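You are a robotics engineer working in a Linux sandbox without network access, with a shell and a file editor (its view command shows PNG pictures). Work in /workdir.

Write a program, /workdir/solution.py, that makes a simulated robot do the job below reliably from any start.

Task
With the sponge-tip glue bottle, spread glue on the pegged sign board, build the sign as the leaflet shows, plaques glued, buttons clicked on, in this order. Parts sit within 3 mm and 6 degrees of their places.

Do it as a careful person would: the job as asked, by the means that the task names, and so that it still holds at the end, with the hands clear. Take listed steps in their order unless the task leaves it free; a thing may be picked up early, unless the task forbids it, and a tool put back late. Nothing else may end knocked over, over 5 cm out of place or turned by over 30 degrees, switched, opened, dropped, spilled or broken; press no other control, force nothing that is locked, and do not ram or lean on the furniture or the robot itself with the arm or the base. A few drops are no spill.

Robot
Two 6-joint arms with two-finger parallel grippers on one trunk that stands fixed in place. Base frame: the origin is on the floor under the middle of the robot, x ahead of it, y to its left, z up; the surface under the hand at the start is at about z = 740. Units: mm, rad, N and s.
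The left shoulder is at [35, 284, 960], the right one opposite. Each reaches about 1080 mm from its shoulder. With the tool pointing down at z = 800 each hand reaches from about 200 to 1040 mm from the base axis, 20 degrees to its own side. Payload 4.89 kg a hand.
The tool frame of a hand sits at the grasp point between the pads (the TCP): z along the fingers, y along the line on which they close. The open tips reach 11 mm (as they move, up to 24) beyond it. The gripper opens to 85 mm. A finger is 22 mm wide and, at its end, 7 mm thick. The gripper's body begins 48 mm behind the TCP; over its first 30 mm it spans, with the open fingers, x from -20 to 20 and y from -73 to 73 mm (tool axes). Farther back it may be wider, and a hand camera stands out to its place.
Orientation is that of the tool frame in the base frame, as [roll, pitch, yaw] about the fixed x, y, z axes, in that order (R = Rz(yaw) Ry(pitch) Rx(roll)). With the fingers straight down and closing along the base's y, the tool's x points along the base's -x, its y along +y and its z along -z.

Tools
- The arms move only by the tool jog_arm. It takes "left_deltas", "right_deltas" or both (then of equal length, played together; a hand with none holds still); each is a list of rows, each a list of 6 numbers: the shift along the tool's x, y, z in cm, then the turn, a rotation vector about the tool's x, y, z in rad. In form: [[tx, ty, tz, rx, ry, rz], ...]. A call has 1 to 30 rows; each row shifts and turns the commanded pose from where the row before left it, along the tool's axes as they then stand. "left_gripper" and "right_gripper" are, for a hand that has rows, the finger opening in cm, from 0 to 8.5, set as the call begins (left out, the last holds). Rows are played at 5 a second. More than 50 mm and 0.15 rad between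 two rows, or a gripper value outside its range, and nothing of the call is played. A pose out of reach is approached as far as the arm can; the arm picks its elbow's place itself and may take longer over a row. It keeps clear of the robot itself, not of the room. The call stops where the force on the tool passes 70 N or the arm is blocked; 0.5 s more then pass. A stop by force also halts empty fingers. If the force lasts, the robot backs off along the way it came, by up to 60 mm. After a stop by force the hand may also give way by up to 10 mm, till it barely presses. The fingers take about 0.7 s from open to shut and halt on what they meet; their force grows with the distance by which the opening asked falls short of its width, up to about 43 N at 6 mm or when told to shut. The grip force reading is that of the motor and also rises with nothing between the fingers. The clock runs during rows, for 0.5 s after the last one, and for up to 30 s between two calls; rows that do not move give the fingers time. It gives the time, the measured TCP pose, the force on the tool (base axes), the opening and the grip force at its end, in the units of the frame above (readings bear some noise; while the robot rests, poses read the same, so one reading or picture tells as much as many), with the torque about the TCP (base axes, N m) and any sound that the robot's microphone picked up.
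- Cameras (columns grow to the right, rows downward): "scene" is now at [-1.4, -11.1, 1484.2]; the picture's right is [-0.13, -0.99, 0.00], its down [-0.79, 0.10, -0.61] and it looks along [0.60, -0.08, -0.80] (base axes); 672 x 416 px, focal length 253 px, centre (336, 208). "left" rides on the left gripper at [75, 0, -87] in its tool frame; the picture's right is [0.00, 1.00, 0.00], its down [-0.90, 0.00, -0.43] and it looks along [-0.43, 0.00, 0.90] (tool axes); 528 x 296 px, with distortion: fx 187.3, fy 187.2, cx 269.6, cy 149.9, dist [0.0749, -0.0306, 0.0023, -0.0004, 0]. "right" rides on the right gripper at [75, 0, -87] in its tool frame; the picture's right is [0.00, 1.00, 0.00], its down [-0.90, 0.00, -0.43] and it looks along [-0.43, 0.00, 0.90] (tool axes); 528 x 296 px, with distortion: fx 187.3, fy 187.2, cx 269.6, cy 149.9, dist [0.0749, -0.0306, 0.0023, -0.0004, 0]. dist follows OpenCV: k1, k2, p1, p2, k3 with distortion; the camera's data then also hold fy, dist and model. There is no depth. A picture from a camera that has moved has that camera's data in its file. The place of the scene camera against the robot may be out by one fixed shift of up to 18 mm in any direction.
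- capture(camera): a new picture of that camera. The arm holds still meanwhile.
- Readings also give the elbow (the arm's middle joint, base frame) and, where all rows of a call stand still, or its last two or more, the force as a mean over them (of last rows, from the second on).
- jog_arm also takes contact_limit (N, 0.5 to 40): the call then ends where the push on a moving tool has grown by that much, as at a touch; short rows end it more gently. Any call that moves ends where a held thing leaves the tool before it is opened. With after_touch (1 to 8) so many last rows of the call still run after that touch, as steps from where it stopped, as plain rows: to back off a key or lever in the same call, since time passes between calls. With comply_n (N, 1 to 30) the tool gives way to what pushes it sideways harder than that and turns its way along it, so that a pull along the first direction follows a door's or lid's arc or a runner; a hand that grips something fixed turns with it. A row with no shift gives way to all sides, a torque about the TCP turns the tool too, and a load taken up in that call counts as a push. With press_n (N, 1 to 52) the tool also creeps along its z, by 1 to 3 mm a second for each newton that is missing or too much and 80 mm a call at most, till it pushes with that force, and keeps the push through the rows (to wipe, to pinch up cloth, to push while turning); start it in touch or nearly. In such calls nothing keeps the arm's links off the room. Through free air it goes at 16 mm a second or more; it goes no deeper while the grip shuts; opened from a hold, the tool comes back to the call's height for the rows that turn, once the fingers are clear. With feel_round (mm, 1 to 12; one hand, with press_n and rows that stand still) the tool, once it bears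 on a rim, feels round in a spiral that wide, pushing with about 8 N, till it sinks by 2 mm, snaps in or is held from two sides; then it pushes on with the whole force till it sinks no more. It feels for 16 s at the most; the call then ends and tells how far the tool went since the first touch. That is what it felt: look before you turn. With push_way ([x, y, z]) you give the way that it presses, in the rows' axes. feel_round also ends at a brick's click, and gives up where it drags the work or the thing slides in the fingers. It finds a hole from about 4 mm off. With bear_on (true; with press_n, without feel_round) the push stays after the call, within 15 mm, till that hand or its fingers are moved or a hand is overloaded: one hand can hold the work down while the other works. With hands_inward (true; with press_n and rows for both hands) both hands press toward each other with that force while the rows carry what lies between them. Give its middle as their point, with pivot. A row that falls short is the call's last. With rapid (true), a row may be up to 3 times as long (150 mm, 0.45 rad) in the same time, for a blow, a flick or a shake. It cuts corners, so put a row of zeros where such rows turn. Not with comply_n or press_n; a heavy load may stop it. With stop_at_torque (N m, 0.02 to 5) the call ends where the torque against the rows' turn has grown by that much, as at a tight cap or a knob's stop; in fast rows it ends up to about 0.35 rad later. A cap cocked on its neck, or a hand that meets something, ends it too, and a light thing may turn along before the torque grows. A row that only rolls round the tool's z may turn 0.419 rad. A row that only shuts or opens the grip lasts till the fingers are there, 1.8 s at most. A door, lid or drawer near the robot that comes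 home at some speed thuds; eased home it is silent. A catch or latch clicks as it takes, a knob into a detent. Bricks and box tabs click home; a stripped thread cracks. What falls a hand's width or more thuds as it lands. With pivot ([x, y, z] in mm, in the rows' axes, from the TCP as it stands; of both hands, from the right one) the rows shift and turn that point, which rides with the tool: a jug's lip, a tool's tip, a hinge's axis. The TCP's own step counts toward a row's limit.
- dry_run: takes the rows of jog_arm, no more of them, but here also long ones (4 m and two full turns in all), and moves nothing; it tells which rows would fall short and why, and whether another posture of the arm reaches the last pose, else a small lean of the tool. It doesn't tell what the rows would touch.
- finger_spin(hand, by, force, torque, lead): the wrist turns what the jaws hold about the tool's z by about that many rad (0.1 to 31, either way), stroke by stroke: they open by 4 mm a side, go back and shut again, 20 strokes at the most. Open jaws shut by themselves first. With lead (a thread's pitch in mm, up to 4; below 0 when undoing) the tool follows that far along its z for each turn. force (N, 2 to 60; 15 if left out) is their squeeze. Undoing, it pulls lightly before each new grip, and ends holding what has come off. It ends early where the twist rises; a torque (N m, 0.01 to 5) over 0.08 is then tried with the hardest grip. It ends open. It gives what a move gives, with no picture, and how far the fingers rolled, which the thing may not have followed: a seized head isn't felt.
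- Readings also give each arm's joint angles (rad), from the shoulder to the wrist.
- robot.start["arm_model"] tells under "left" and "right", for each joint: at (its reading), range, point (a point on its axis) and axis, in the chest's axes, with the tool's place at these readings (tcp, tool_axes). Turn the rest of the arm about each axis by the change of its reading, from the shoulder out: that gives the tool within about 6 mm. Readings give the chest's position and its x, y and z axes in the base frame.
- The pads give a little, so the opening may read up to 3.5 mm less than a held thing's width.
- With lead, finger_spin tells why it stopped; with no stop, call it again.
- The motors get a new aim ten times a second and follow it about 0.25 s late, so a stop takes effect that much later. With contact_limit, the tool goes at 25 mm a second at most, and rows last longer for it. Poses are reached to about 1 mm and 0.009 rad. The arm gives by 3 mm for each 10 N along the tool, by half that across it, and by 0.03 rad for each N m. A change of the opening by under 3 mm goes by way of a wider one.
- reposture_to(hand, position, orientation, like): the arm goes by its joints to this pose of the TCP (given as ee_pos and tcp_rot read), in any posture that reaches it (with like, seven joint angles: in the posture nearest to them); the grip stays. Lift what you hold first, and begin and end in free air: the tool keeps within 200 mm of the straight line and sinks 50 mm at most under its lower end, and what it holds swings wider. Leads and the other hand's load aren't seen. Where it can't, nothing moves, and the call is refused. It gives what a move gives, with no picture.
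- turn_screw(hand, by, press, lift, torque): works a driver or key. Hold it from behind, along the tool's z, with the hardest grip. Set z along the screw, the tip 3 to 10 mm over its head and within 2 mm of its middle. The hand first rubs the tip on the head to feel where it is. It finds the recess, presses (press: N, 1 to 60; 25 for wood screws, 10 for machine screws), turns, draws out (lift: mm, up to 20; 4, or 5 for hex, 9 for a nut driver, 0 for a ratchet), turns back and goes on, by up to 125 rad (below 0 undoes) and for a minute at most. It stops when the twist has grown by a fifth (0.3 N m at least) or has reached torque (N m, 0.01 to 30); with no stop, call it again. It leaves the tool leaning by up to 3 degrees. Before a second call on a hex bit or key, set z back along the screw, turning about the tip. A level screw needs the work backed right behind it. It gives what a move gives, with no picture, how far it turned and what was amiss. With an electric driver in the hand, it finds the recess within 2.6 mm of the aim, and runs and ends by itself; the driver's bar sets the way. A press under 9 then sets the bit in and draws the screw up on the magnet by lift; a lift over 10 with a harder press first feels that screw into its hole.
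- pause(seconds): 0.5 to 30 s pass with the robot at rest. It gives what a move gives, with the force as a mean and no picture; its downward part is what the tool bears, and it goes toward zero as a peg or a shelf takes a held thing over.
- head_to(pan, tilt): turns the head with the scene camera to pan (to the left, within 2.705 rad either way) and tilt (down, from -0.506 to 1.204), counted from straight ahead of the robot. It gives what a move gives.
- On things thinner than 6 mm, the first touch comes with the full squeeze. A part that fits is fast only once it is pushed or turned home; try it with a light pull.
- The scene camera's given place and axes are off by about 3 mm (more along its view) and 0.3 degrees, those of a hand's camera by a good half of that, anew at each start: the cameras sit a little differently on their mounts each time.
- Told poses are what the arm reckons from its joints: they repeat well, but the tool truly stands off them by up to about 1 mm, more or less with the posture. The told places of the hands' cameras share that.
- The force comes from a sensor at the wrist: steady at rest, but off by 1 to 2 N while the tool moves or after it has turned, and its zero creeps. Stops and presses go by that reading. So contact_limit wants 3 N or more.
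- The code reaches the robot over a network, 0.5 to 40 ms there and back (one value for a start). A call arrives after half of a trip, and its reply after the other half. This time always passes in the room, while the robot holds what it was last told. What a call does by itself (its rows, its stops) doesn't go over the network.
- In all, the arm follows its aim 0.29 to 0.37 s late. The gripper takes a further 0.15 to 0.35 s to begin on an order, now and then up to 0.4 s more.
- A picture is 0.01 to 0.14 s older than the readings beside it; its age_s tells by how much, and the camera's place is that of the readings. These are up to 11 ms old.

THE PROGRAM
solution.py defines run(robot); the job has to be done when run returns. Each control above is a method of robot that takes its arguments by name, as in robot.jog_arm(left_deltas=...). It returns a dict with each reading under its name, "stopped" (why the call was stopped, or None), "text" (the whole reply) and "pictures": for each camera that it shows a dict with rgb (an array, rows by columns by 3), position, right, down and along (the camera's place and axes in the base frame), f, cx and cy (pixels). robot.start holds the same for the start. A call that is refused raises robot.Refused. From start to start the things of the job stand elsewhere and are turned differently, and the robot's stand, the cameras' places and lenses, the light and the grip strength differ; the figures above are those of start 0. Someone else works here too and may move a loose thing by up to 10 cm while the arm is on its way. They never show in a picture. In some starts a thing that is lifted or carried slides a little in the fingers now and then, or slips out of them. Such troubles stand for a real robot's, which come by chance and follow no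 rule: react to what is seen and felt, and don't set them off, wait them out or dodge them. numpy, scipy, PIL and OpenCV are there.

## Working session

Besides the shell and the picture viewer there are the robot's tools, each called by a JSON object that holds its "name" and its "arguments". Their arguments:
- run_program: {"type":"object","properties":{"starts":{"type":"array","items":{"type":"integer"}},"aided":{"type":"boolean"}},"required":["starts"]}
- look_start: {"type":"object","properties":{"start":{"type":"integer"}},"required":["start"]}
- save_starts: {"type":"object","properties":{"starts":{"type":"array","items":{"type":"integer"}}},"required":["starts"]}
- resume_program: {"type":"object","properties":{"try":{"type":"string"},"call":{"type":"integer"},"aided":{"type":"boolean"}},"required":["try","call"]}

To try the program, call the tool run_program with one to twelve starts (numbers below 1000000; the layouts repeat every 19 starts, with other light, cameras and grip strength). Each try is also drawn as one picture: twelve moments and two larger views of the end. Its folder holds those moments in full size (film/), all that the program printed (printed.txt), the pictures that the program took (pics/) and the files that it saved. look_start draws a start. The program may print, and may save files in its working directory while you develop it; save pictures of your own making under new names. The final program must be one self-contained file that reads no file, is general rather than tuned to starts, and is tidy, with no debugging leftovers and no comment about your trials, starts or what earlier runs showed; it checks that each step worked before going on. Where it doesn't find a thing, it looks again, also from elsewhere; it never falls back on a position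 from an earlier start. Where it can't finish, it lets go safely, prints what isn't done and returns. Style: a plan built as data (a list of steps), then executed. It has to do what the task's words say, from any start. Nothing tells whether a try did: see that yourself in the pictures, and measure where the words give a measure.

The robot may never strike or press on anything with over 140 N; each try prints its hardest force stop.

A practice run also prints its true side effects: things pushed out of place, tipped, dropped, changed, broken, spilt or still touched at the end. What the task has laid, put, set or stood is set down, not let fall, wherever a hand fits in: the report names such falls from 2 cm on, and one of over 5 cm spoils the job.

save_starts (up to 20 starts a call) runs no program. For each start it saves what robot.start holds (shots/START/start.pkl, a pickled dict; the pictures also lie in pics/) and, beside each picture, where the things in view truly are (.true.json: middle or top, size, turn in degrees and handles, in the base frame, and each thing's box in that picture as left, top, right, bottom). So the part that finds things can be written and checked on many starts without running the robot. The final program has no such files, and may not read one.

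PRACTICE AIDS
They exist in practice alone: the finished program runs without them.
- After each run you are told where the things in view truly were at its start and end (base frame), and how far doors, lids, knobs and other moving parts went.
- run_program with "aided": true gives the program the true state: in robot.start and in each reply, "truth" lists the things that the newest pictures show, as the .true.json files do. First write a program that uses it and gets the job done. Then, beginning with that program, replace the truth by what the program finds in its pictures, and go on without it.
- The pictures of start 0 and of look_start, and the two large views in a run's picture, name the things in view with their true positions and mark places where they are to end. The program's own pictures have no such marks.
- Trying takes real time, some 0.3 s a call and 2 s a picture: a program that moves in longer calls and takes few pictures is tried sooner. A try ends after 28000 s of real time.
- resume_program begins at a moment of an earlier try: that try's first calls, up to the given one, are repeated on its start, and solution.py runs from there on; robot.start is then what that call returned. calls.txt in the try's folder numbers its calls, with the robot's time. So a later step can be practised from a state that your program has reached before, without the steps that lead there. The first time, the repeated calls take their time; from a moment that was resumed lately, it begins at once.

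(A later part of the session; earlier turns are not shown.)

```bash
cd /workdir && cat src/50_search.py src/60_arm.py src/70_table.py
```

```text
# ---------------------------------------------------------------------------------------------
# Finding things
# ---------------------------------------------------------------------------------------------

class Chart:
    """The views merged into maps of the table as seen from straight above."""
    CELL = 2.0
    BORDER = 90     # cells

    def __init__(self, views, low, high):
        self.views, self.layers = views, {}
        self.masks = [view.clear.copy() for view in views]
        self.grid = np.stack(np.meshgrid(*(np.arange(a, b, self.CELL, dtype=np.float32)
                                           for a, b in zip(low, high)), indexing="ij"), -1)

    def blank(self, things):
        """Leaves out of the maps what is accounted for."""
        for thing, (view, mask) in itertools.product(things, zip(self.views, self.masks)):
            view.cover(thing.cloud(), mask)
            self.layers = {}

    def layer(self, cue, z):
        """A colour cue as it looks if what shows it lies at that height."""
        if (cue, z) not in self.layers:
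            size = self.grid.shape[1::-1]
            coarse = cv2.resize(self.grid, (size[0] // 3, size[1] // 3))
            points = np.dstack([coarse, np.full(coarse.shape[:2], z)])
            total, weights = np.float32(0), np.float32(0.003)
            for view, mask in zip(self.views, self.masks):
                nearness = (300 / norm(place_of(view.camera) - points, axis=2)) ** 6
                pixels = cv2.resize(np.float32(view.project(points)), size)
                weight = sample(mask, pixels) * cv2.resize(np.float32(nearness), size)
                total, weights = total + weight * sample(view.cue(cue), pixels), weights + weight
            self.layers[cue, z] = np.pad(total / weights, self.BORDER, "edge")
        return self.layers[cue, z]

    def area(self, cue, z):
        """Points, 4 mm apart, of a flat area that shows a cue."""
        mask = np.uint8(self.layer(cue, z)[self.BORDER:-self.BORDER, self.BORDER:-self.BORDER] > 0.5)
        points = self.grid[::2, ::2][cv2.morphologyEx(mask, cv2.MORPH_OPEN, np.ones((3, 3)))[::2, ::2] > 0]
        return np.c_[points, np.full(len(points), z)]

    def seeds(self, kind, ground, count):
        """The poses in which a kind of thing matches the maps best, for each way of lying."""
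        rows, columns = self.grid.shape[:2]
        points, cues, weights = zip(*(kind.probes or outline_probes(kind)))
        for _, attitudes in itertools.groupby(kind.attitudes, lambda pose: pose[2, 3]):
            attitudes = list(attitudes)
            scores = np.zeros((len(attitudes), rows, columns), np.float32)
            for score, attitude in zip(scores, attitudes):
                cells = np.rint(apply(attitude, points) / (self.CELL, self.CELL, 6)).astype(int)
                for (row, column, z), cue, weight in zip(cells, cues, weights):
                    layer = self.layer(cue, ground + 6 * z)[row + self.BORDER:, column + self.BORDER:]
                    score += np.float32(weight) * layer[:rows, :columns]
            best = scores.max(0)
            peaks = np.argwhere((best >= cv2.dilate(best, np.ones((7, 7)))) & (best > 0.03))
            for row, column in sorted(peaks, key=lambda peak: -best[tuple(peak)])[:count]:
                yield shift(*self.grid[row, column], ground) @ attitudes[scores[:, row, column].argmax()]


def outline_probes(kind, most=80):
    """Pairs of points on both sides of the colour's borders, as many facing each way."""
    edges = kind.shape.seen_from(1e5 * UP)[0]
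    edges = edges[edges["tinted"] & (edges["at"][:, 2] > 0)]
    outs = unit(edges["out"] * (1, 1, 0))
    shares = np.cumsum(edges["length"] / ((outs @ outs.T) ** 2 @ edges["length"]))
    chosen = np.searchsorted(shares, shares[-1] * (np.arange(most) + 0.5) / most)
    return [(edges["at"][i] + side * min(2.5, 0.7 * kind.detail) * outs[i], kind.cue, -side / most)
            for side in (1, -1) for i in chosen]


def showing(views, kind, pose, most=3):
    """The nearest views in which a good part of a thing would show."""
    def share(view):
        return sample(view.clear, view.project(apply(pose, kind.cloud))[None]).mean()
    views = sorted(views, key=lambda view: norm(place_of(view.camera) - place_of(pose)))
    return [view for view in views if share(view) > 0.2][:most]


def identify(views, kind, pose, behind=(), lean=0.06, alone=False):
    """Fits a kind of thing from a rough pose, first by its colour and then by all its edges.

    Unless the pose is to be tried alone, the kind's lookalike poses are tried too.
    """
    views = showing(views, kind, pose)
    if not views:
        return Fit(pose, 0.0, 0.0)
    reach = kind.detail * views[0].focal[0] / norm(place_of(views[0].camera) - place_of(pose))
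    reaches = np.maximum(reach * np.array([1, 0.8, 0.7, 0.5, 0.3]), 1.5)

    def refined(seed):
        twist = 0.2 if kind.folds or np.sin(tilt_of(seed)) > 0.3 else 1e-3
        spread = np.array([8, 8, 5, lean, lean, twist])
        rough = fit(views, kind.shape, seed, spread / (1, 1, 2, 5, 5, 1), reaches[:2], kind.cue, behind)
        rough = fit(views, kind.shape, seed, spread, reaches[2:], kind.cue, behind, rough.pose)
        fine = fit(views, kind.shape, seed, spread, (2, 1.5, 1.2), None, behind, rough.pose)
        return Fit(fine.pose if kind.folds else levelled(fine.pose), fine.score, fine.seen, rough.score)

    others = kind.lookalikes(pose) if kind.lookalikes and not alone else []
    return max(map(refined, [pose] + others), key=lambda found: found.belief)


def discover(chart, kind, count, known, ground=TABLE_Z + 4):
    """Up to count things of a kind that the chart's views show beside the known things."""
    found = []
    tall = [(thing.kind.shape, thing.pose) for thing in known if thing.kind in (BOTTLE, CUP)]
    others = [thing for thing in known if {kind, thing.kind} != {BOTTLE, CUP}]
    for seed in chart.seeds(kind, ground, 6 + 5 * count) if count else ():
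        rivals = others + [thing for thing in found if thing.score > 0.55]
        if not any(Thing(kind, seed).overlaps(other) for other in rivals):
            result = identify(chart.views, kind, seed, tall)
            found.append(Thing(kind, result.pose, result.belief))
    kept = []
    for thing in sorted(found, key=lambda thing: -thing.score):
        if thing.score > 0.3 and not any(thing.overlaps(other) for other in others + kept):
            kept.append(thing)
    return kept[:count]


def calibrate(views, shape, pose):
    """Finds how a hand's camera sits on its mount, and where the board is, from several views."""
    spread = (6, 6, 3, 0.002, 0.002, 0.03, 2, 2, 4, 0.004, 0.004, 0.007)
    numbers = np.zeros(12)

    def in_cameras(at):
        return [inv(view.told @ motion(at[6:])) @ nudged(pose, at) for view in views]

    for cue, reaches in (("dowel", (8, 6, 4, 3)), (None, (2, 1.5)), (None, (1.2, 1.2))):
        sightings = [Sighting(view, shape, nudged(pose, numbers), cue) for view in views]
        numbers = adjust(sightings, in_cameras, spread, reaches, numbers)
        for view in views:
            view.mount = motion(numbers[6:])
    return motion(numbers[6:]), nudged(pose, numbers)


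# ---------------------------------------------------------------------------------------------
# The arms
# ---------------------------------------------------------------------------------------------

class Setback(Exception):
    """A step didn't go as meant; it may be tried again after a new look round."""


STILL = [0.0] * 6


class Arm:
    HAND_LENGTH, WRIST_LINK, SIDE_OFFSET = 242.0, 100.0, 134.0

    def __init__(self, robot, hand):
        self.robot, self.hand = robot, hand
        self.side = 1 if hand == "left" else -1
        self.base = np.add(robot.start["chest position"], robot.start["arm_model"][hand]["point"][0])
        self.parking = shift(*(self.base + (420, 0, 330))) @ FINGERS_DOWN
        self.mount = np.eye(4)      # how the camera truly sits, against its told place
        self.held = None            # a Thing, posed in the tool frame
        self.taken_from = None      # the pose in which that lay
        self.read(robot.start)

    def read(self, reply):
        self.pose = shift(*reply[f"{self.hand}_ee_pos"])
        self.pose[:3, :3] = Rotation.from_euler("xyz", reply[f"{self.hand}_tcp_rot"]).as_matrix()
        self.opening = reply[f"{self.hand}_width"]
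        return reply

    def look(self):
        picture = self.robot.capture(camera=self.hand)["pictures"][self.hand]
        return View(picture, self.mount, self.pose, self.opening)

    def posture(self, pose):
        """How far the wrist is from the shoulder, and how far its last joint is rolled."""
        wrist = place_of(pose) - self.HAND_LENGTH * pose[:3, 2] - self.base
        aside = -self.side * self.SIDE_OFFSET
        heading = np.arctan2(wrist[1], wrist[0]) - np.arcsin(aside / max(norm(wrist[:2]), 135))
        axis = np.array([-np.sin(heading), np.cos(heading), 0])
        stretch = norm(wrist - aside * axis - self.WRIST_LINK * unit(np.cross(pose[:3, 2], axis)))
        return stretch, norm(wrist[:2]), np.arctan2(axis @ pose[:3, 0], axis @ pose[:3, 1])

    def ease(self, pose):
        """How far within the arm's reach a pose lies, in about mm."""
        stretch, radius, roll = self.posture(pose)
        return min(800 - stretch, stretch - 170, radius - 290, 300 * (2.95 - abs(roll)),
                   apply(pose, [CAMERA_IN_TOOL])[0, 0] - 130,
                   pose[0, 3] - self.HAND_LENGTH * pose[0, 2] - 220)

    def line(self, start, end, step=45.0, turn_step=0.14):
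        """Poses after start up to end. The wrist rolls the way that its range allows."""
        roll = self.posture(end)[2] - self.posture(start)[2]
        change = offset(start, end @ turn(z=-roll))
        angle = norm(change[3:] + roll * start[:3, 2])
        count = int(max(norm(change[:3]) / step, 1.05 * angle / turn_step)) + 1
        return [nudged(start, share * change) @ turn(z=share * roll)
                for share in np.arange(1, count + 1) / count]

    def play(self, rows, opening=None, **options):
        """Plays rows; any stop but an awaited touch is a setback."""
        if opening is not None:
            options[f"{self.hand}_gripper"] = float(np.clip(opening, 0, WIDE_OPEN)) / 10
        for first in range(0, len(rows), 30):
            options[f"{self.hand}_deltas"] = rows[first:first + 30]
            reply = self.read(self.robot.jog_arm(**options))
            if reply["stopped"] and ("as was asked" in reply["stopped"] or "feel_round" in options):
                break
            if reply["stopped"] or "out of reach" in reply["text"]:
                raise Setback(reply["stopped"] or "out of reach")
        return reply

    def follow(self, poses, **options):
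        steps = [inv(a) @ b for a, b in zip([self.pose] + poses, poses)]
        return self.play([[*map(float, place_of(step) / 10), *map(float, rotvec(step))]
                          for step in steps], **options)

    def go(self, goal, step=45.0, **options):
        return self.follow(self.line(self.pose, goal, step), **options)

    def rise(self, by, **options):
        return self.go(shift(z=by) @ self.pose, 20, **options)

    def touch_down(self, by, force, step=2.5):
        """Sinks by up to that much; tells whether the tool met something."""
        return bool(self.go(shift(z=-by) @ self.pose, step, contact_limit=force)["stopped"])

    def press(self, force, poses, **options):
        """Goes through the poses while pushing straight down."""
        way = [float(value) for value in -self.pose[2, :3]]
        return self.follow(poses, press_n=force, push_way=way, **options)

    def grip(self, opening):
        self.play([STILL], opening)

    def settle(self, goal, points, tolerance=0.3):
        """Brings the tool to a pose so that the points (tool frame) are within the tolerance.

        The joints stick in small moves, so each approach comes in from the same side.
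        """
        for _ in range(4):
            run_up = nudged(goal, (1.5, 1.5, 4, 0, 0, 0.02))
            self.follow(self.line(self.pose, run_up) + [run_up, goal, goal])
            if norm((apply(self.pose, points) - apply(goal, points))[:, :2], axis=1).max() < tolerance:
                break


# ---------------------------------------------------------------------------------------------
# What is on the table, and moving about above it
# ---------------------------------------------------------------------------------------------

def camera_over(x, y, z, yaw=0.0):
    """The tool pose that has the hand camera at a place, looking nearly straight down."""
    return shift(x, y, z) @ turn(z=yaw) @ turn(y=0.35) @ FINGERS_DOWN @ shift(*-CAMERA_IN_TOOL)


class Workplace:
    """Knows where things are, and moves one arm at a time clear of them."""

    def __init__(self, robot):
        self.left, self.right = self.arms = Arm(robot, "left"), Arm(robot, "right")
        self.board = None               # the board's pose
        self.sign = BOARD.shape         # the board with what is on it
        self.mounted = []               # Things, posed on the board
        self.loose, self.leaflet = [], None
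        self.middle = None              # of the area that the kit lies in
        self.mats = np.zeros((0, 3))
        self.surveys = 0

    def on_board(self):
        return [Thing(part.kind, self.board @ part.pose) for part in self.mounted]

    def obstacles(self, without=None):
        if self.board is None or self.leaflet is None:
            return np.zeros((0, 3))
        things = [Thing(BOARD, self.board), self.leaflet] + self.on_board() + self.loose
        return np.vstack([thing.cloud() for thing in things if thing is not without])

    def tall_things(self, without=None):
        return [(thing.kind.shape, thing.pose) for thing in self.loose
                if thing.kind in (BOTTLE, CUP) and thing is not without]

    # Moving

    def safe_heights(self, arm, poses, opening, margin):
        """For each pose, the least height of the tool at which it clears everything."""
        def cells(points):
            return tuple(np.clip((points[..., :2] + (0, 900)) // 4, 0, 449).astype(int).T)
        heights, points = np.full((450, 450), TABLE_Z + 15, np.float32), self.obstacles()
        np.maximum.at(heights, cells(points), points[:, 2])
        heights = cv2.dilate(heights, cv2.getStructuringElement(cv2.MORPH_ELLIPSE, (9, 9)))
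        body = np.vstack([gripper_cloud(opening), gripper_cloud(arm.opening)]
                         + ([arm.held.cloud()] if arm.held else []))
        return np.array([pose[2, 3] + (heights[cells(at)] - at[:, 2]).max() + margin
                         for pose in poses for at in [apply(pose, body)]])

    def raised(self, arm, pose, opening=WIDE_OPEN):
        return at_height(pose, max(pose[2, 3], *self.safe_heights(arm, [pose], opening, 13)))

    def route(self, arm, goal, opening):
        """A way up, across and down to the goal. A load goes low, round tall things if it can."""
        step, turn_step, margin = (45, 0.25, 7) if arm.held else (66, 0.33, 13)
        line = [arm.pose] + arm.line(arm.pose, goal, step / 3, turn_step / 3)
        aside = np.cross(unit(place_of(goal) - place_of(arm.pose)), UP)
        shares = np.linspace(0, 1, len(line))
        slope = 0.7 * np.maximum(np.abs(shares - shares[:, None]) * len(line) * step / 3 - step, 0)
        routes = []
        for detour in (0, 60, -60, 130, -130, 200, -200):
            poses = [shift(*(detour * np.sin(PI * share) * aside)) @ pose
                     for share, pose in zip(shares, line)]
            if detour and (abs(detour) > gap(arm.pose, goal) or not self.covers(poses[len(line) // 2])):
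                continue
            heights = (self.safe_heights(arm, poses, opening, margin) - slope).max(1)
            poses = [at_height(pose, max(pose[2, 3], z)) for pose, z in zip(poses, heights)]
            if min(map(arm.ease, poses)) >= min(arm.ease(arm.pose), 0) - 8:
                routes.append(((heights.max() if arm.held else 0) + 0.1 * abs(detour), poses))
        if not routes:
            raise Setback("no way there for the arm")
        poses = min(routes, key=lambda route: route[0])[1]
        across = poses[:1]
        for pose in poses[1:]:
            change = offset(across[-1], pose)
            if max(norm(change[:3]) / step, norm(change[3:]) / turn_step) > 0.75 or pose is poses[-1]:
                across.append(pose)
        up = arm.line(arm.pose, poses[0]) + poses[:1] if poses[0][2, 3] > arm.pose[2, 3] + 2 else []
        down = poses[-1:] + arm.line(poses[-1], goal) if poses[-1][2, 3] > goal[2, 3] + 2 else []
        return up + across[1:] + down + [goal]

    def covers(self, pose):
        """Whether a pose is over the area that the kit lies in."""
        return self.middle is None or (np.abs(pose[:2, 3] - self.middle) < (175, 520)).all()

    def travel(self, arm, goal, opening=None):
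        """Takes a tool to a pose, once the other arm is out of the way."""
        if goal is not arm.parking:
            self.park(self.left if arm is self.right else self.right)
        poses = self.route(arm, goal, arm.opening if opening is None else opening)
        arm.follow(poses, opening=opening, rapid=True)

    def park(self, arm):
        if norm(place_of(arm.pose) - place_of(arm.parking)) > 25:
            self.travel(arm, arm.parking)

    def look_from(self, arm, poses):
        views = []
        for pose in (self.raised(arm, pose) for pose in poses):
            outward = unit((place_of(pose) - arm.base) * (1, 1, 0))
            nearby = [shift(*(by * outward)) @ pose for by in (0, 40, -40, 80, -80, 120, -120)]
            for pose in [pose for pose in nearby if arm.ease(pose) > 10][:1]:
                self.travel(arm, self.raised(arm, pose), WIDE_OPEN)
                views.append(arm.look())
        return views

    # Looking

    def seek(self, kind, places, low, high):
        """Looks from above all that may stand on the table, until the thing is found."""
        views = []
        for x, y, yaw in places:
            views += self.look_from(self.right, [camera_over(x, y, TABLE_Z + 400, yaw)])
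            found = discover(Chart(views, low, high), kind, 1, [], TABLE_Z) if len(views) > 1 else []
            if found and found[0].score > 0.45:
                return found[0]
        raise Setback(f"the {kind.name} isn't in sight")

    def find_board_and_leaflet(self):
        """The sign's top is the end of the board that points away from the robot."""
        places = [(450, -80, 0), (650, 0, 0), (800, 100, 1.5), (500, 150, 1.5), (500, -200, -1.5)]
        pose = self.seek(BOARD, places, (200, -350), (950, 350)).pose
        x, y = self.middle = pose[:2, 3]
        self.board = (shift(x, y, TABLE_Z + BOARD_THICKNESS)
                      @ turn(z=wrap(yaw_of(pose) + PI / 2, PI) - PI / 2))
        places = [(x + 220, y + 130, 1.4), (x + 220, y - 170, 1.4), (x + 150, y, 0), (x + 150, y, -1.4)]
        self.leaflet = self.seek(LEAFLET, places, (x + 150, y - 400), (x + 420, y + 400))

    def calibrate(self, arm):
        """Calibrates a hand's camera on the board's pegs, and returns the views."""
        views = self.look_from(arm, [
            self.board @ shift(y=y, z=125) @ turn(z=yaw) @ turn(y=pitch) @ FINGERS_DOWN
            for y, yaw, pitch in ((90, 0, 0.4), (-110, 0, -0.2), (-20, PI / 2, 0.2),
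                                  (-110, PI, 0.4), (90, PI, -0.2))])
        rough = identify(views, BOARD, self.board, lean=0.002)
        arm.mount, pose = calibrate(views, BOARD.shape, rough.pose)
        if len(views) < 4 or identify(views, BOARD, pose, lean=0.002).score < 0.5:
            raise Setback("the board isn't where it was seen")
        self.board = shift(*place_of(pose)) @ turn(z=yaw_of(pose))
        return views

    def side_views(self, arm, offsets):
        """Views of one side of the kit's area; each survey takes them from other places."""
        dx, dy, yaw = ((0, 0, 0), (45, 70, 0.5), (-35, -60, -0.5))[self.surveys % 3]
        return self.look_from(arm, [
            camera_over(*(self.middle + (x + dx, arm.side * (y + dy))), TABLE_Z + 260, yaw)
            for x, y in offsets])

    def survey(self, calibrating=False):
        """Finds all the loose things anew."""
        views = []
        for arm in sorted(self.arms, key=lambda arm: arm.pose[2, 3]):
            views += self.calibrate(arm) if calibrating else self.side_views(arm, [(arm.side * 100, 0)])
            views += self.side_views(arm, [(-130, 240), (-60, 430), (90, 230), (200, 400)])
        self.surveys += 1
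        chart = Chart(views, self.middle - (260, 600), self.middle + (340, 600))
        if not calibrating:
            self.find_sign(chart)
        self.mats = chart.area("mat", TABLE_Z + MAT_THICKNESS)
        self.loose = []
        chart.blank(self.on_board())
        for kind in LOOSE_KINDS:
            wanted = kind.count - sum(part.kind is kind for part in self.mounted)
            for ground in (TABLE_Z + 4, self.board[2, 3] + 18):
                found = discover(chart, kind, wanted, self.loose + self.on_board(), ground)
                self.loose, wanted = self.loose + found, wanted - len(found)
                chart.blank(found if kind is not BOTTLE else [])

    def fit_sign(self, views, pose, reaches=(4, 3, 2, 1.5, 1.2)):
        found = fit(views, self.sign, pose, (3, 3, 0.3, 0.001, 0.001, 0.02), reaches[:-2],
                    behind=self.tall_things())
        return fit(views, self.sign, pose, (3, 3, 0.3, 0.001, 0.001, 0.02), reaches[-2:],
                   behind=self.tall_things(), start=found.pose)

    def find_sign(self, chart):
        """Finds the board again, by its pegs or by the parts on it."""
        def best_of(poses):
            return max((self.fit_sign(showing(chart.views, BOARD, pose), pose) for pose in poses),
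                       key=lambda found: found.belief)
        guesses = [self.board, *chart.seeds(BOARD, TABLE_Z, 3)]
        for kind in {part.kind for part in self.mounted} - {SNOWFLAKE, BUTTON}:
            guesses += [seed @ inv(part.pose) for seed in chart.seeds(kind, TABLE_Z + 16, kind.count)
                        for part in self.mounted if part.kind is kind for seed in (seed, seed @ turn(z=PI))]
        guesses += [pose @ turn(z=PI) for pose in guesses[1:4]]
        found = best_of(at_height(pose, self.board[2, 3]) for pose in guesses
                        if abs(wrap(yaw_of(pose) - yaw_of(self.board))) < PI / 2)
        if found.score < 0.35:
            raise Setback("the board isn't in sight")
        self.move_board(found.pose)

    def move_board(self, pose):
        self.board = shift(*pose[:2, 3], self.board[2, 3]) @ turn(z=yaw_of(pose))
```

```bash
cd /workdir && cat src/80_hands.py src/90_job.py
```

```text
# ---------------------------------------------------------------------------------------------
# Picking things up and setting them down
# ---------------------------------------------------------------------------------------------

@dataclass
class Grasp:
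    merit: float
    arm: Arm
    thing: Thing
    hold: np.ndarray    # the tool's pose in the thing's frame
    width: float


class Handling(Workplace):

    def around(self, pose, without=None):
        """The obstacles near a pose, the mats included."""
        points = np.vstack([self.obstacles(without), self.mats])
        return points[norm(points[:, :2] - pose[:2, 3], axis=1) < 220]

    @staticmethod
    def merit(arm, tool, width, points):
        """How good a pose is for closing or opening the fingers: by room round them and by reach."""
        ease = min(arm.ease(tool), arm.ease(shift(z=60) @ tool))
        lowest = min(apply(tool @ pose, CORNERS * half)[:, 2].min() for pose, half in gripper_boxes(width))
        if ease < 3 or lowest < TABLE_Z - 1:
            return -np.inf
        room = min(clearance(tool, width, points) - 1, clearance(tool, width + 6, points))
        return (min(room, 2.5) + min(room, 10) / 10 + min(ease, 60) / 40
                - abs(arm.posture(tool)[2]) / 10 - norm(place_of(tool) - arm.base) / 1000)

    def best_turn(self, arm, kind, pose, hold, width, points):
        """The best of the holds that are alike for a kind of thing at a pose, with its merit."""
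        return max(((self.merit(arm, pose @ spin @ hold, width, points), spin)
                    for spin in kind.turns()), key=lambda option: option[0])

    def choose(self, things, arms, holds):
        """The best grasp; holds(arm, thing) lists (hold, width, merit for what is to follow)."""
        grasps = []
        for arm, thing in itertools.product(arms, things):
            points = self.around(thing.pose, thing)
            for hold, width, later in holds(arm, thing):
                merit, spin = self.best_turn(arm, thing.kind, thing.pose, hold, width, points)
                grasps.append(Grasp(merit + later, arm, thing, spin @ hold, width))
        best = max(grasps, key=lambda grasp: grasp.merit, default=None)
        if best is None or best.merit == -np.inf:
            raise Setback(f"no hand can get at the {things[0].kind.name}")
        return best

    def all_of(self, kind):
        things = [thing for thing in self.loose if thing.kind is kind]
        if not things:
            raise Setback(f"no {kind.name} is in sight")
        return things

    def refit(self, thing, views):
        """Updates a thing's pose from close views; tells whether the last one shows it there."""
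        behind = self.tall_things(thing)
        found = identify(views, thing.kind, thing.pose, behind, lean=0.1)
        if tilt_of(found.pose) < 0.06:
            flat = shift(*place_of(found.pose)) @ turn(z=yaw_of(found.pose))
            flat = fit(views, thing.kind.shape, flat, (2, 2, 2, 1e-3, 1e-3, 0.03), (1.5, 1.2), None, behind)
            found.pose = flat.pose if flat.score > found.score - 0.03 else found.pose
        last = fit(views[-1:], thing.kind.shape, found.pose, (1, 1, 0.3, 1e-3, 1e-3, 0.01), (1.5, 1.2),
                   None, behind)
        if last.score < 0.45:
            return False
        thing.pose = found.pose
        return True

    def find_again(self, arm, thing):
        """Seeks a thing round the place from which it has gone."""
        x, y = thing.pose[:2, 3]
        others = [other for other in self.loose if other is not thing] + self.on_board()
        views = self.look_from(arm, [camera_over(x + dx, y + dy, TABLE_Z + 270)
                                     for dx, dy in ((-30, 40), (80, -40))])
        chart = Chart(views, (x - 250, y - 250), (x + 250, y + 250))
        chart.blank(others)
        found = discover(chart, thing.kind, 1, others) if views else []
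        if not found or found[0].score < 0.4:
            raise Setback(f"the {thing.kind.name} has gone")
        thing.pose = found[0].pose

    def inspect(self, arm, thing, tool):
        """Looks at a thing from above a tool pose; returns the views if it is there."""
        views = self.look_from(arm, [shift(z=100) @ tool @ shift(30 if thing.kind is BOTTLE else -55)])
        if views and self.refit(thing, views):
            return views
        self.find_again(arm, thing)
        return []

    def take(self, things, holds):
        """Picks up one of the things, and returns the arm that holds it."""
        for _ in range(4):
            grasp = self.choose(things, self.arms, holds)
            arm, thing = grasp.arm, grasp.thing
            views = self.inspect(arm, thing, thing.pose @ grasp.hold)
            if not views:
                continue
            grasp = self.choose([thing], [arm], holds)
            tool, points = thing.pose @ grasp.hold, self.around(thing.pose, thing)
            opening = grasp.width + np.clip(clearance(tool, grasp.width, points), 5, 14)
            self.travel(arm, self.raised(arm, tool, opening), opening)
            if not self.refit(thing, views + [arm.look()]):
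                self.find_again(arm, thing)
                continue
            aim = min((thing.pose @ spin @ grasp.hold for spin in thing.kind.turns()),
                      key=lambda pose: norm(offset(tool, pose)[3:]))
            if gap(aim, tool) < 6 and norm(offset(tool, aim)[3:]) < 0.3:
                self.close_on(arm, thing, aim, grasp.width)
                return arm
        raise Setback(f"the {things[0].kind.name} doesn't stay where it was seen")

    def close_on(self, arm, thing, tool, width):
        arm.settle(at_height(tool, arm.pose[2, 3] - 4), [(0, 0, 20)], 0.7)
        if arm.touch_down(arm.pose[2, 3] - tool[2, 3], 6, step=4):
            if arm.pose[2, 3] > tool[2, 3] + 2.5:
                raise Setback(f"the fingers met something beside the {thing.kind.name}")
            arm.rise(1.0)
        arm.grip(0)
        if not width - 4.5 < arm.opening < width + 2.5:
            arm.grip(width + 12)
            raise Setback(f"the fingers missed the {thing.kind.name}")
        # The pads have centred the thing between them, and left it as it lay otherwise.
        held = inv(tool) @ thing.pose
        held[[0, 2], 3] = place_of(inv(arm.pose) @ thing.pose)[[0, 2]]
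        arm.held, arm.taken_from = Thing(thing.kind, held), thing.pose
        self.loose.remove(thing)
        arm.rise(10)

    def look_at_load(self, arm):
        """Finds how the load sits in the fingers. Returns the view, with the load masked."""
        view, kind, pose = arm.look(), arm.held.kind, arm.pose @ arm.held.pose
        spread = (1.5, 1.5, 0.25, 0.003, 0.003, 0.05 if kind.folds else 0.003)
        found = fit([view], kind.shape, pose, spread, (3, 2, 1.5, 1.2))
        slid = identify([view], kind, pose, lean=0.15, alone=True)
        found = slid if slid.score > found.score + 0.08 else found
        if found.score < 0.35:
            raise Setback(f"the {kind.name} has shifted in the fingers")
        arm.held.pose = inv(arm.pose) @ found.pose
        view.cover(apply(found.pose, kind.cloud))
        return view

    def free_spots(self, near, radius):
        """Level, empty places on the table, the nearest first."""
        steps = np.array(list(itertools.product(range(-150, 151, 15), range(-480, 481, 15))))
        spots = self.middle + steps
        spots = spots[cKDTree(self.obstacles()[:, :2]).query(spots)[0] > radius + 35]
        on_mat = cKDTree(self.mats[:, :2]).query_ball_point(spots, radius + 15, return_length=True)
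        uneven = (on_mat > 0) & (on_mat * 16 < 0.93 * PI * (radius + 15) ** 2)
        return spots[np.argsort(norm(spots - near[:2, 3], axis=1) + 500 * uneven)]

    def set_down(self, arm, tool, leeway=3.0):
        """Lowers the load at a tool pose till it rests, and lets go."""
        self.travel(arm, shift(z=leeway + 6) @ tool)
        arm.touch_down(2 * leeway + 8, 4, step=2)
        self.loose.append(Thing(arm.held.kind, arm.pose @ arm.held.pose))
        self.let_go(arm, 12)

    @staticmethod
    def let_go(arm, wider):
        arm.held = None
        arm.grip(arm.opening + wider)
        arm.rise(35)

    def put_aside(self, arm):
        """Sets the load down where it was taken from, or else at a free place."""
        kind, pose = arm.held.kind, arm.taken_from
        if tilt_of(pose) > 0.3 or pose[2, 3] - kind.half[2] > TABLE_Z + 12:
            spot = [*self.free_spots(arm.pose, min(norm(kind.half[:2]), 70)), pose[:2, 3]][0]
            pose = shift(*spot, TABLE_Z + 3 + kind.half[2]) @ turn(z=yaw_of(pose))
        self.set_down(arm, self.tool_for(arm, pose), 6)

    def tool_for(self, arm, pose):
        """The best tool pose that has the load at a pose, or at one just like it."""
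        hold = inv(arm.held.pose)
        merit, spin = self.best_turn(arm, arm.held.kind, pose, hold, arm.opening, self.around(pose))
        if merit == -np.inf:
            raise Setback(f"the hand can't take the {arm.held.kind.name} there as it holds it")
        return pose @ spin @ hold


# ---------------------------------------------------------------------------------------------
# The job
# ---------------------------------------------------------------------------------------------

STROKE_ASIDE, STROKE_END = 21.0, 47.0   # the glue runs on both sides of a row of pegs
HOVER = 14.0                            # from a part to the pegs' tips, for the last look


class Job(Handling):

    def __init__(self, robot):
        super().__init__(robot)
        self.strokes = [row + side * STROKE_ASIDE for row in ROWS for side in (1, -1)]
        self.bottle_home = None

    def get_bearings(self):
        self.leaflet = None
        self.find_board_and_leaflet()
        self.survey(calibrating=True)

    def follow_board(self, view):
        """The board is loose, so each close view of it is used to keep track of it."""
        found = self.fit_sign([view], self.board)
        if found.score < 0.4:
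            raise Setback("the board has moved")
        self.move_board(found.pose)

    # Glue

    def bottle_holds(self, arm, bottle):
        for pitch in (0, 0.45, -0.45, 0.8, -0.8):
            hold = shift(z=11) @ turn(y=pitch) @ FINGERS_DOWN @ shift(z=-14)
            yield hold, 33, self.gluing_hold(arm, hold)[0] - 3 * abs(pitch)

    def gluing_hold(self, arm, hold):
        """Turns a hold so that the bottle can only swing along a stroke, not toward the pegs."""
        hold = turn(z=np.arctan2(hold[0, 1], hold[1, 1])) @ hold
        ends = [self.bottle_at(x, y) for x in (STROKE_END, -STROKE_END) for y in (115, -115)]
        points = self.around(self.board, *[thing for thing in self.loose if thing.kind is BOTTLE])
        return max(((min(self.merit(arm, end @ option, 33, points) for end in ends), option)
                    for option in (hold, turn(z=PI) @ hold)), key=lambda option: option[0])

    def bottle_at(self, x, y, z=0.0):
        return self.board @ shift(x, y, z + BOTTLE.half[2])

    def spread_glue(self):
        if not self.strokes:
            return
        arm = self.take(self.all_of(BOTTLE), self.bottle_holds)
        if self.bottle_home is None:
            self.bottle_home = arm.taken_from
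        while self.strokes:
            self.stroke(arm, self.strokes[0])
            self.strokes.pop(0)
        self.stand_bottle(arm)

    def stroke(self, arm, y):
        """Draws the sponge along the board, away from the camera so that the glue shows."""
        hold = self.gluing_hold(arm, inv(arm.held.pose))[1]
        x = STROKE_END * np.sign(hold[0, 0])
        self.travel(arm, self.bottle_at(x, y, 32) @ hold)
        self.follow_board(self.look_at_load(arm))
        hold = turn(z=wrap(np.arctan2(*inv(arm.held.pose)[:2, 1]) - np.arctan2(*hold[:2, 1]))) @ inv(arm.held.pose)
        arm.settle(self.bottle_at(x, y, 24) @ hold, [place_of(arm.held.pose)], 0.7)
        arm.go(shift(z=-10) @ arm.pose)
        start = self.bottle_at(x, y) @ hold
        if not arm.touch_down(22, 3, step=3) or abs(arm.pose[2, 3] - start[2, 3]) > 7:
            raise Setback("the sponge didn't meet the board")
        end = shift(*(-2 * x * self.board[:3, 0])) @ arm.pose
        arm.press(4, [arm.pose] + arm.line(arm.pose, end, 5))
        arm.rise(32)
        view = arm.look()
        view.cover(apply(arm.pose, arm.held.cloud()))
        if self.glue_share(view, y) < 0.0:
            raise Setback("the stroke left no glue")

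    def glue_share(self, view, y):
        return 1.0

    def stand_bottle(self, arm):
        """Puts the bottle back where it stood, or into its stand if it was found tipped over."""
        stands = [thing.pose for thing in self.loose if thing.kind is CUP]
        if tilt_of(self.bottle_home) < 0.2:
            place = place_of(self.bottle_home)
        elif stands:
            place = place_of(stands[0]) + (BOTTLE.half - CUP.half) * UP
        else:
            place = (*self.free_spots(arm.pose, 30)[0], TABLE_Z + 3 + BOTTLE.half[2])
        self.travel(arm, shift(z=42) @ self.tool_for(arm, shift(*place)))
        self.look_at_load(arm)
        tool = shift(*place) @ turn(z=yaw_of(arm.pose @ arm.held.pose)) @ inv(arm.held.pose)
        arm.settle(shift(z=37) @ tool, [place_of(arm.held.pose)], 0.7)
        if not arm.touch_down(47, 4, step=3) or arm.pose[2, 3] > tool[2, 3] + 10:
            raise Setback("the bottle didn't come to stand")
        self.loose.append(Thing(BOTTLE, shift(*place)))
        self.let_go(arm, 25)

    # Parts

    def part_holds(self, kind, place):
        """The ways to hold a part, by how well they let it be put in its place."""
        pose = self.board @ place
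        points = self.around(pose)
        options = {arm: [] for arm in self.arms}
        for arm, (rank, (x, y, angle, width)), depth, flip in itertools.product(
                self.arms, enumerate(kind.grips), kind.depths, (0, PI)):
            hold = (shift(x, y, kind.half[2] - depth + tip_reach(width))
                    @ turn(z=angle + flip) @ FINGERS_DOWN)
            merit = self.best_turn(arm, kind, pose, hold, width, points)[0]
            unseen_end = kind is LONG_RAIL and hold[1, 0] * y <= 0
            options[arm].append((hold, width, merit - 0.4 * rank - 0.8 * unseen_end
                                 - 0.8 * (depth != kind.depths[0])))
        return lambda arm, thing: options[arm]

    def mount(self, kind, place, force):
        """Puts a part on its pegs, presses it home and checks how it sits."""
        arm = self.take(self.all_of(kind), self.part_holds(kind, place))
        part = self.thread(arm, place, force)
        self.let_go(arm, 6)
        self.check_seat(arm, part)

    def thread(self, arm, place, force):
        """Lowers the load over its pegs. Returns it as it should then sit on the board."""
        kind = arm.held.kind
        part = Thing(kind, inv(self.board) @ self.tool_for(arm, self.board @ place) @ arm.held.pose)
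        tips = apply(inv(part.pose), [(x, y, height) for x, y, _, height in PEGS])
        tips = tips[(np.abs(tips[:, :2]) < kind.half[:2]).all(1)]
        depth = tips[:, 2].max() + kind.half[2]

        def tool_at(height):
            return shift(z=height) @ self.board @ part.pose @ inv(arm.held.pose)

        def height():
            return arm.pose[2, 3] - tool_at(0)[2, 3]

        for attempt in range(5):
            self.travel(arm, tool_at(depth + HOVER))
            self.follow_board(self.look_at_load(arm))
            arm.settle(tool_at(depth + 2.5), apply(arm.held.pose, tips - depth * UP))
            arm.touch_down(depth + 5, 8)
            if height() > depth - 3 and attempt:
                arm.press(10, [arm.pose] * 3, feel_round=3)
            if height() < depth - 3:
                arm.press(force, [arm.pose] * 6)
                return part
        raise Setback(f"the {kind.name} doesn't go on its pegs")

    def check_seat(self, arm, part):
        view = arm.look()
        pose = self.board @ part.pose
        found = identify([view], part.kind, pose, alone=True)
        view.cover(apply(found.pose, part.kind.cloud))
        self.follow_board(view)
        error = offset(self.board @ part.pose, found.pose)
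        if found.score < 0.4 or norm(error[:3]) > 2.5 or norm(error[3:]) > 0.09:
            raise Setback(f"the {part.kind.name} doesn't sit right")
        self.mounted.append(part)
        self.sign += part.kind.shape.placed(part.pose)

    # Setbacks

    def free_hands(self):
        for arm in self.arms:
            if arm.held and arm.opening < 8:
                arm.held = None
            if arm.held:
                (self.stand_bottle if arm.held.kind is BOTTLE else self.put_aside)(arm)

    def withdraw(self):
        for arm in self.arms:
            self.park(arm)


@dataclass
class Step:
    text: str
    action: object
    arguments: tuple = ()


def make_plan():
    """The job in the leaflet's order."""
    def parts(kinds, places, force):
        return [Step(f"put on {kind.name} {i + 1} of {len(places)}", Job.mount,
                     (kind, shift(*place), force))
                for i, (kind, place) in enumerate(zip(itertools.cycle(kinds), places))]
    return [
        Step("find the board and the parts", Job.get_bearings),
        Step("spread the glue", Job.spread_glue),
        *parts([PLAQUE], [(0, y, 4) for y in ROWS], 15),
        *parts([SNOWFLAKE], [(0, y, 5) for y in (47, -47)], 8),
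        *parts([RED_H, GREEN_H], [(-27, y, 14) for y in ROWS], 12),
        *parts([RED_O, GREEN_O], [(27, y, 14) for y in ROWS], 12),
        *parts([SHORT_RAIL], [(0, y, 10) for y in (147, -147)], 12),
        *parts([LONG_RAIL], [(x, 0, 10) for x in (-72, 72)], 12),
        *parts([BUTTON], [(x, y, 27) for x in (-72, 72) for y in (143, -143)], 25),
        Step("take the hands away", Job.withdraw),
    ]


def execute(job, step, attempts=5):
    """Does a step, with a new look round after each setback. Returns the last one, if it fails."""
    trouble = None
    for attempt in range(attempts):
        try:
            if attempt and step.action is not Job.get_bearings:
                job.free_hands()
                job.survey()
            return step.action(job, *step.arguments)
        except Setback as setback:
            trouble = setback
    return trouble


def run(robot):
    job, plan = Job(robot), make_plan()
    for done, step in enumerate(plan):
        trouble = execute(job, step)
        if trouble:
            print(f"Stopped: {trouble}. Not done: {'; '.join(step.text for step in plan[done:])}.")
            return
    print("The sign is built.")
```

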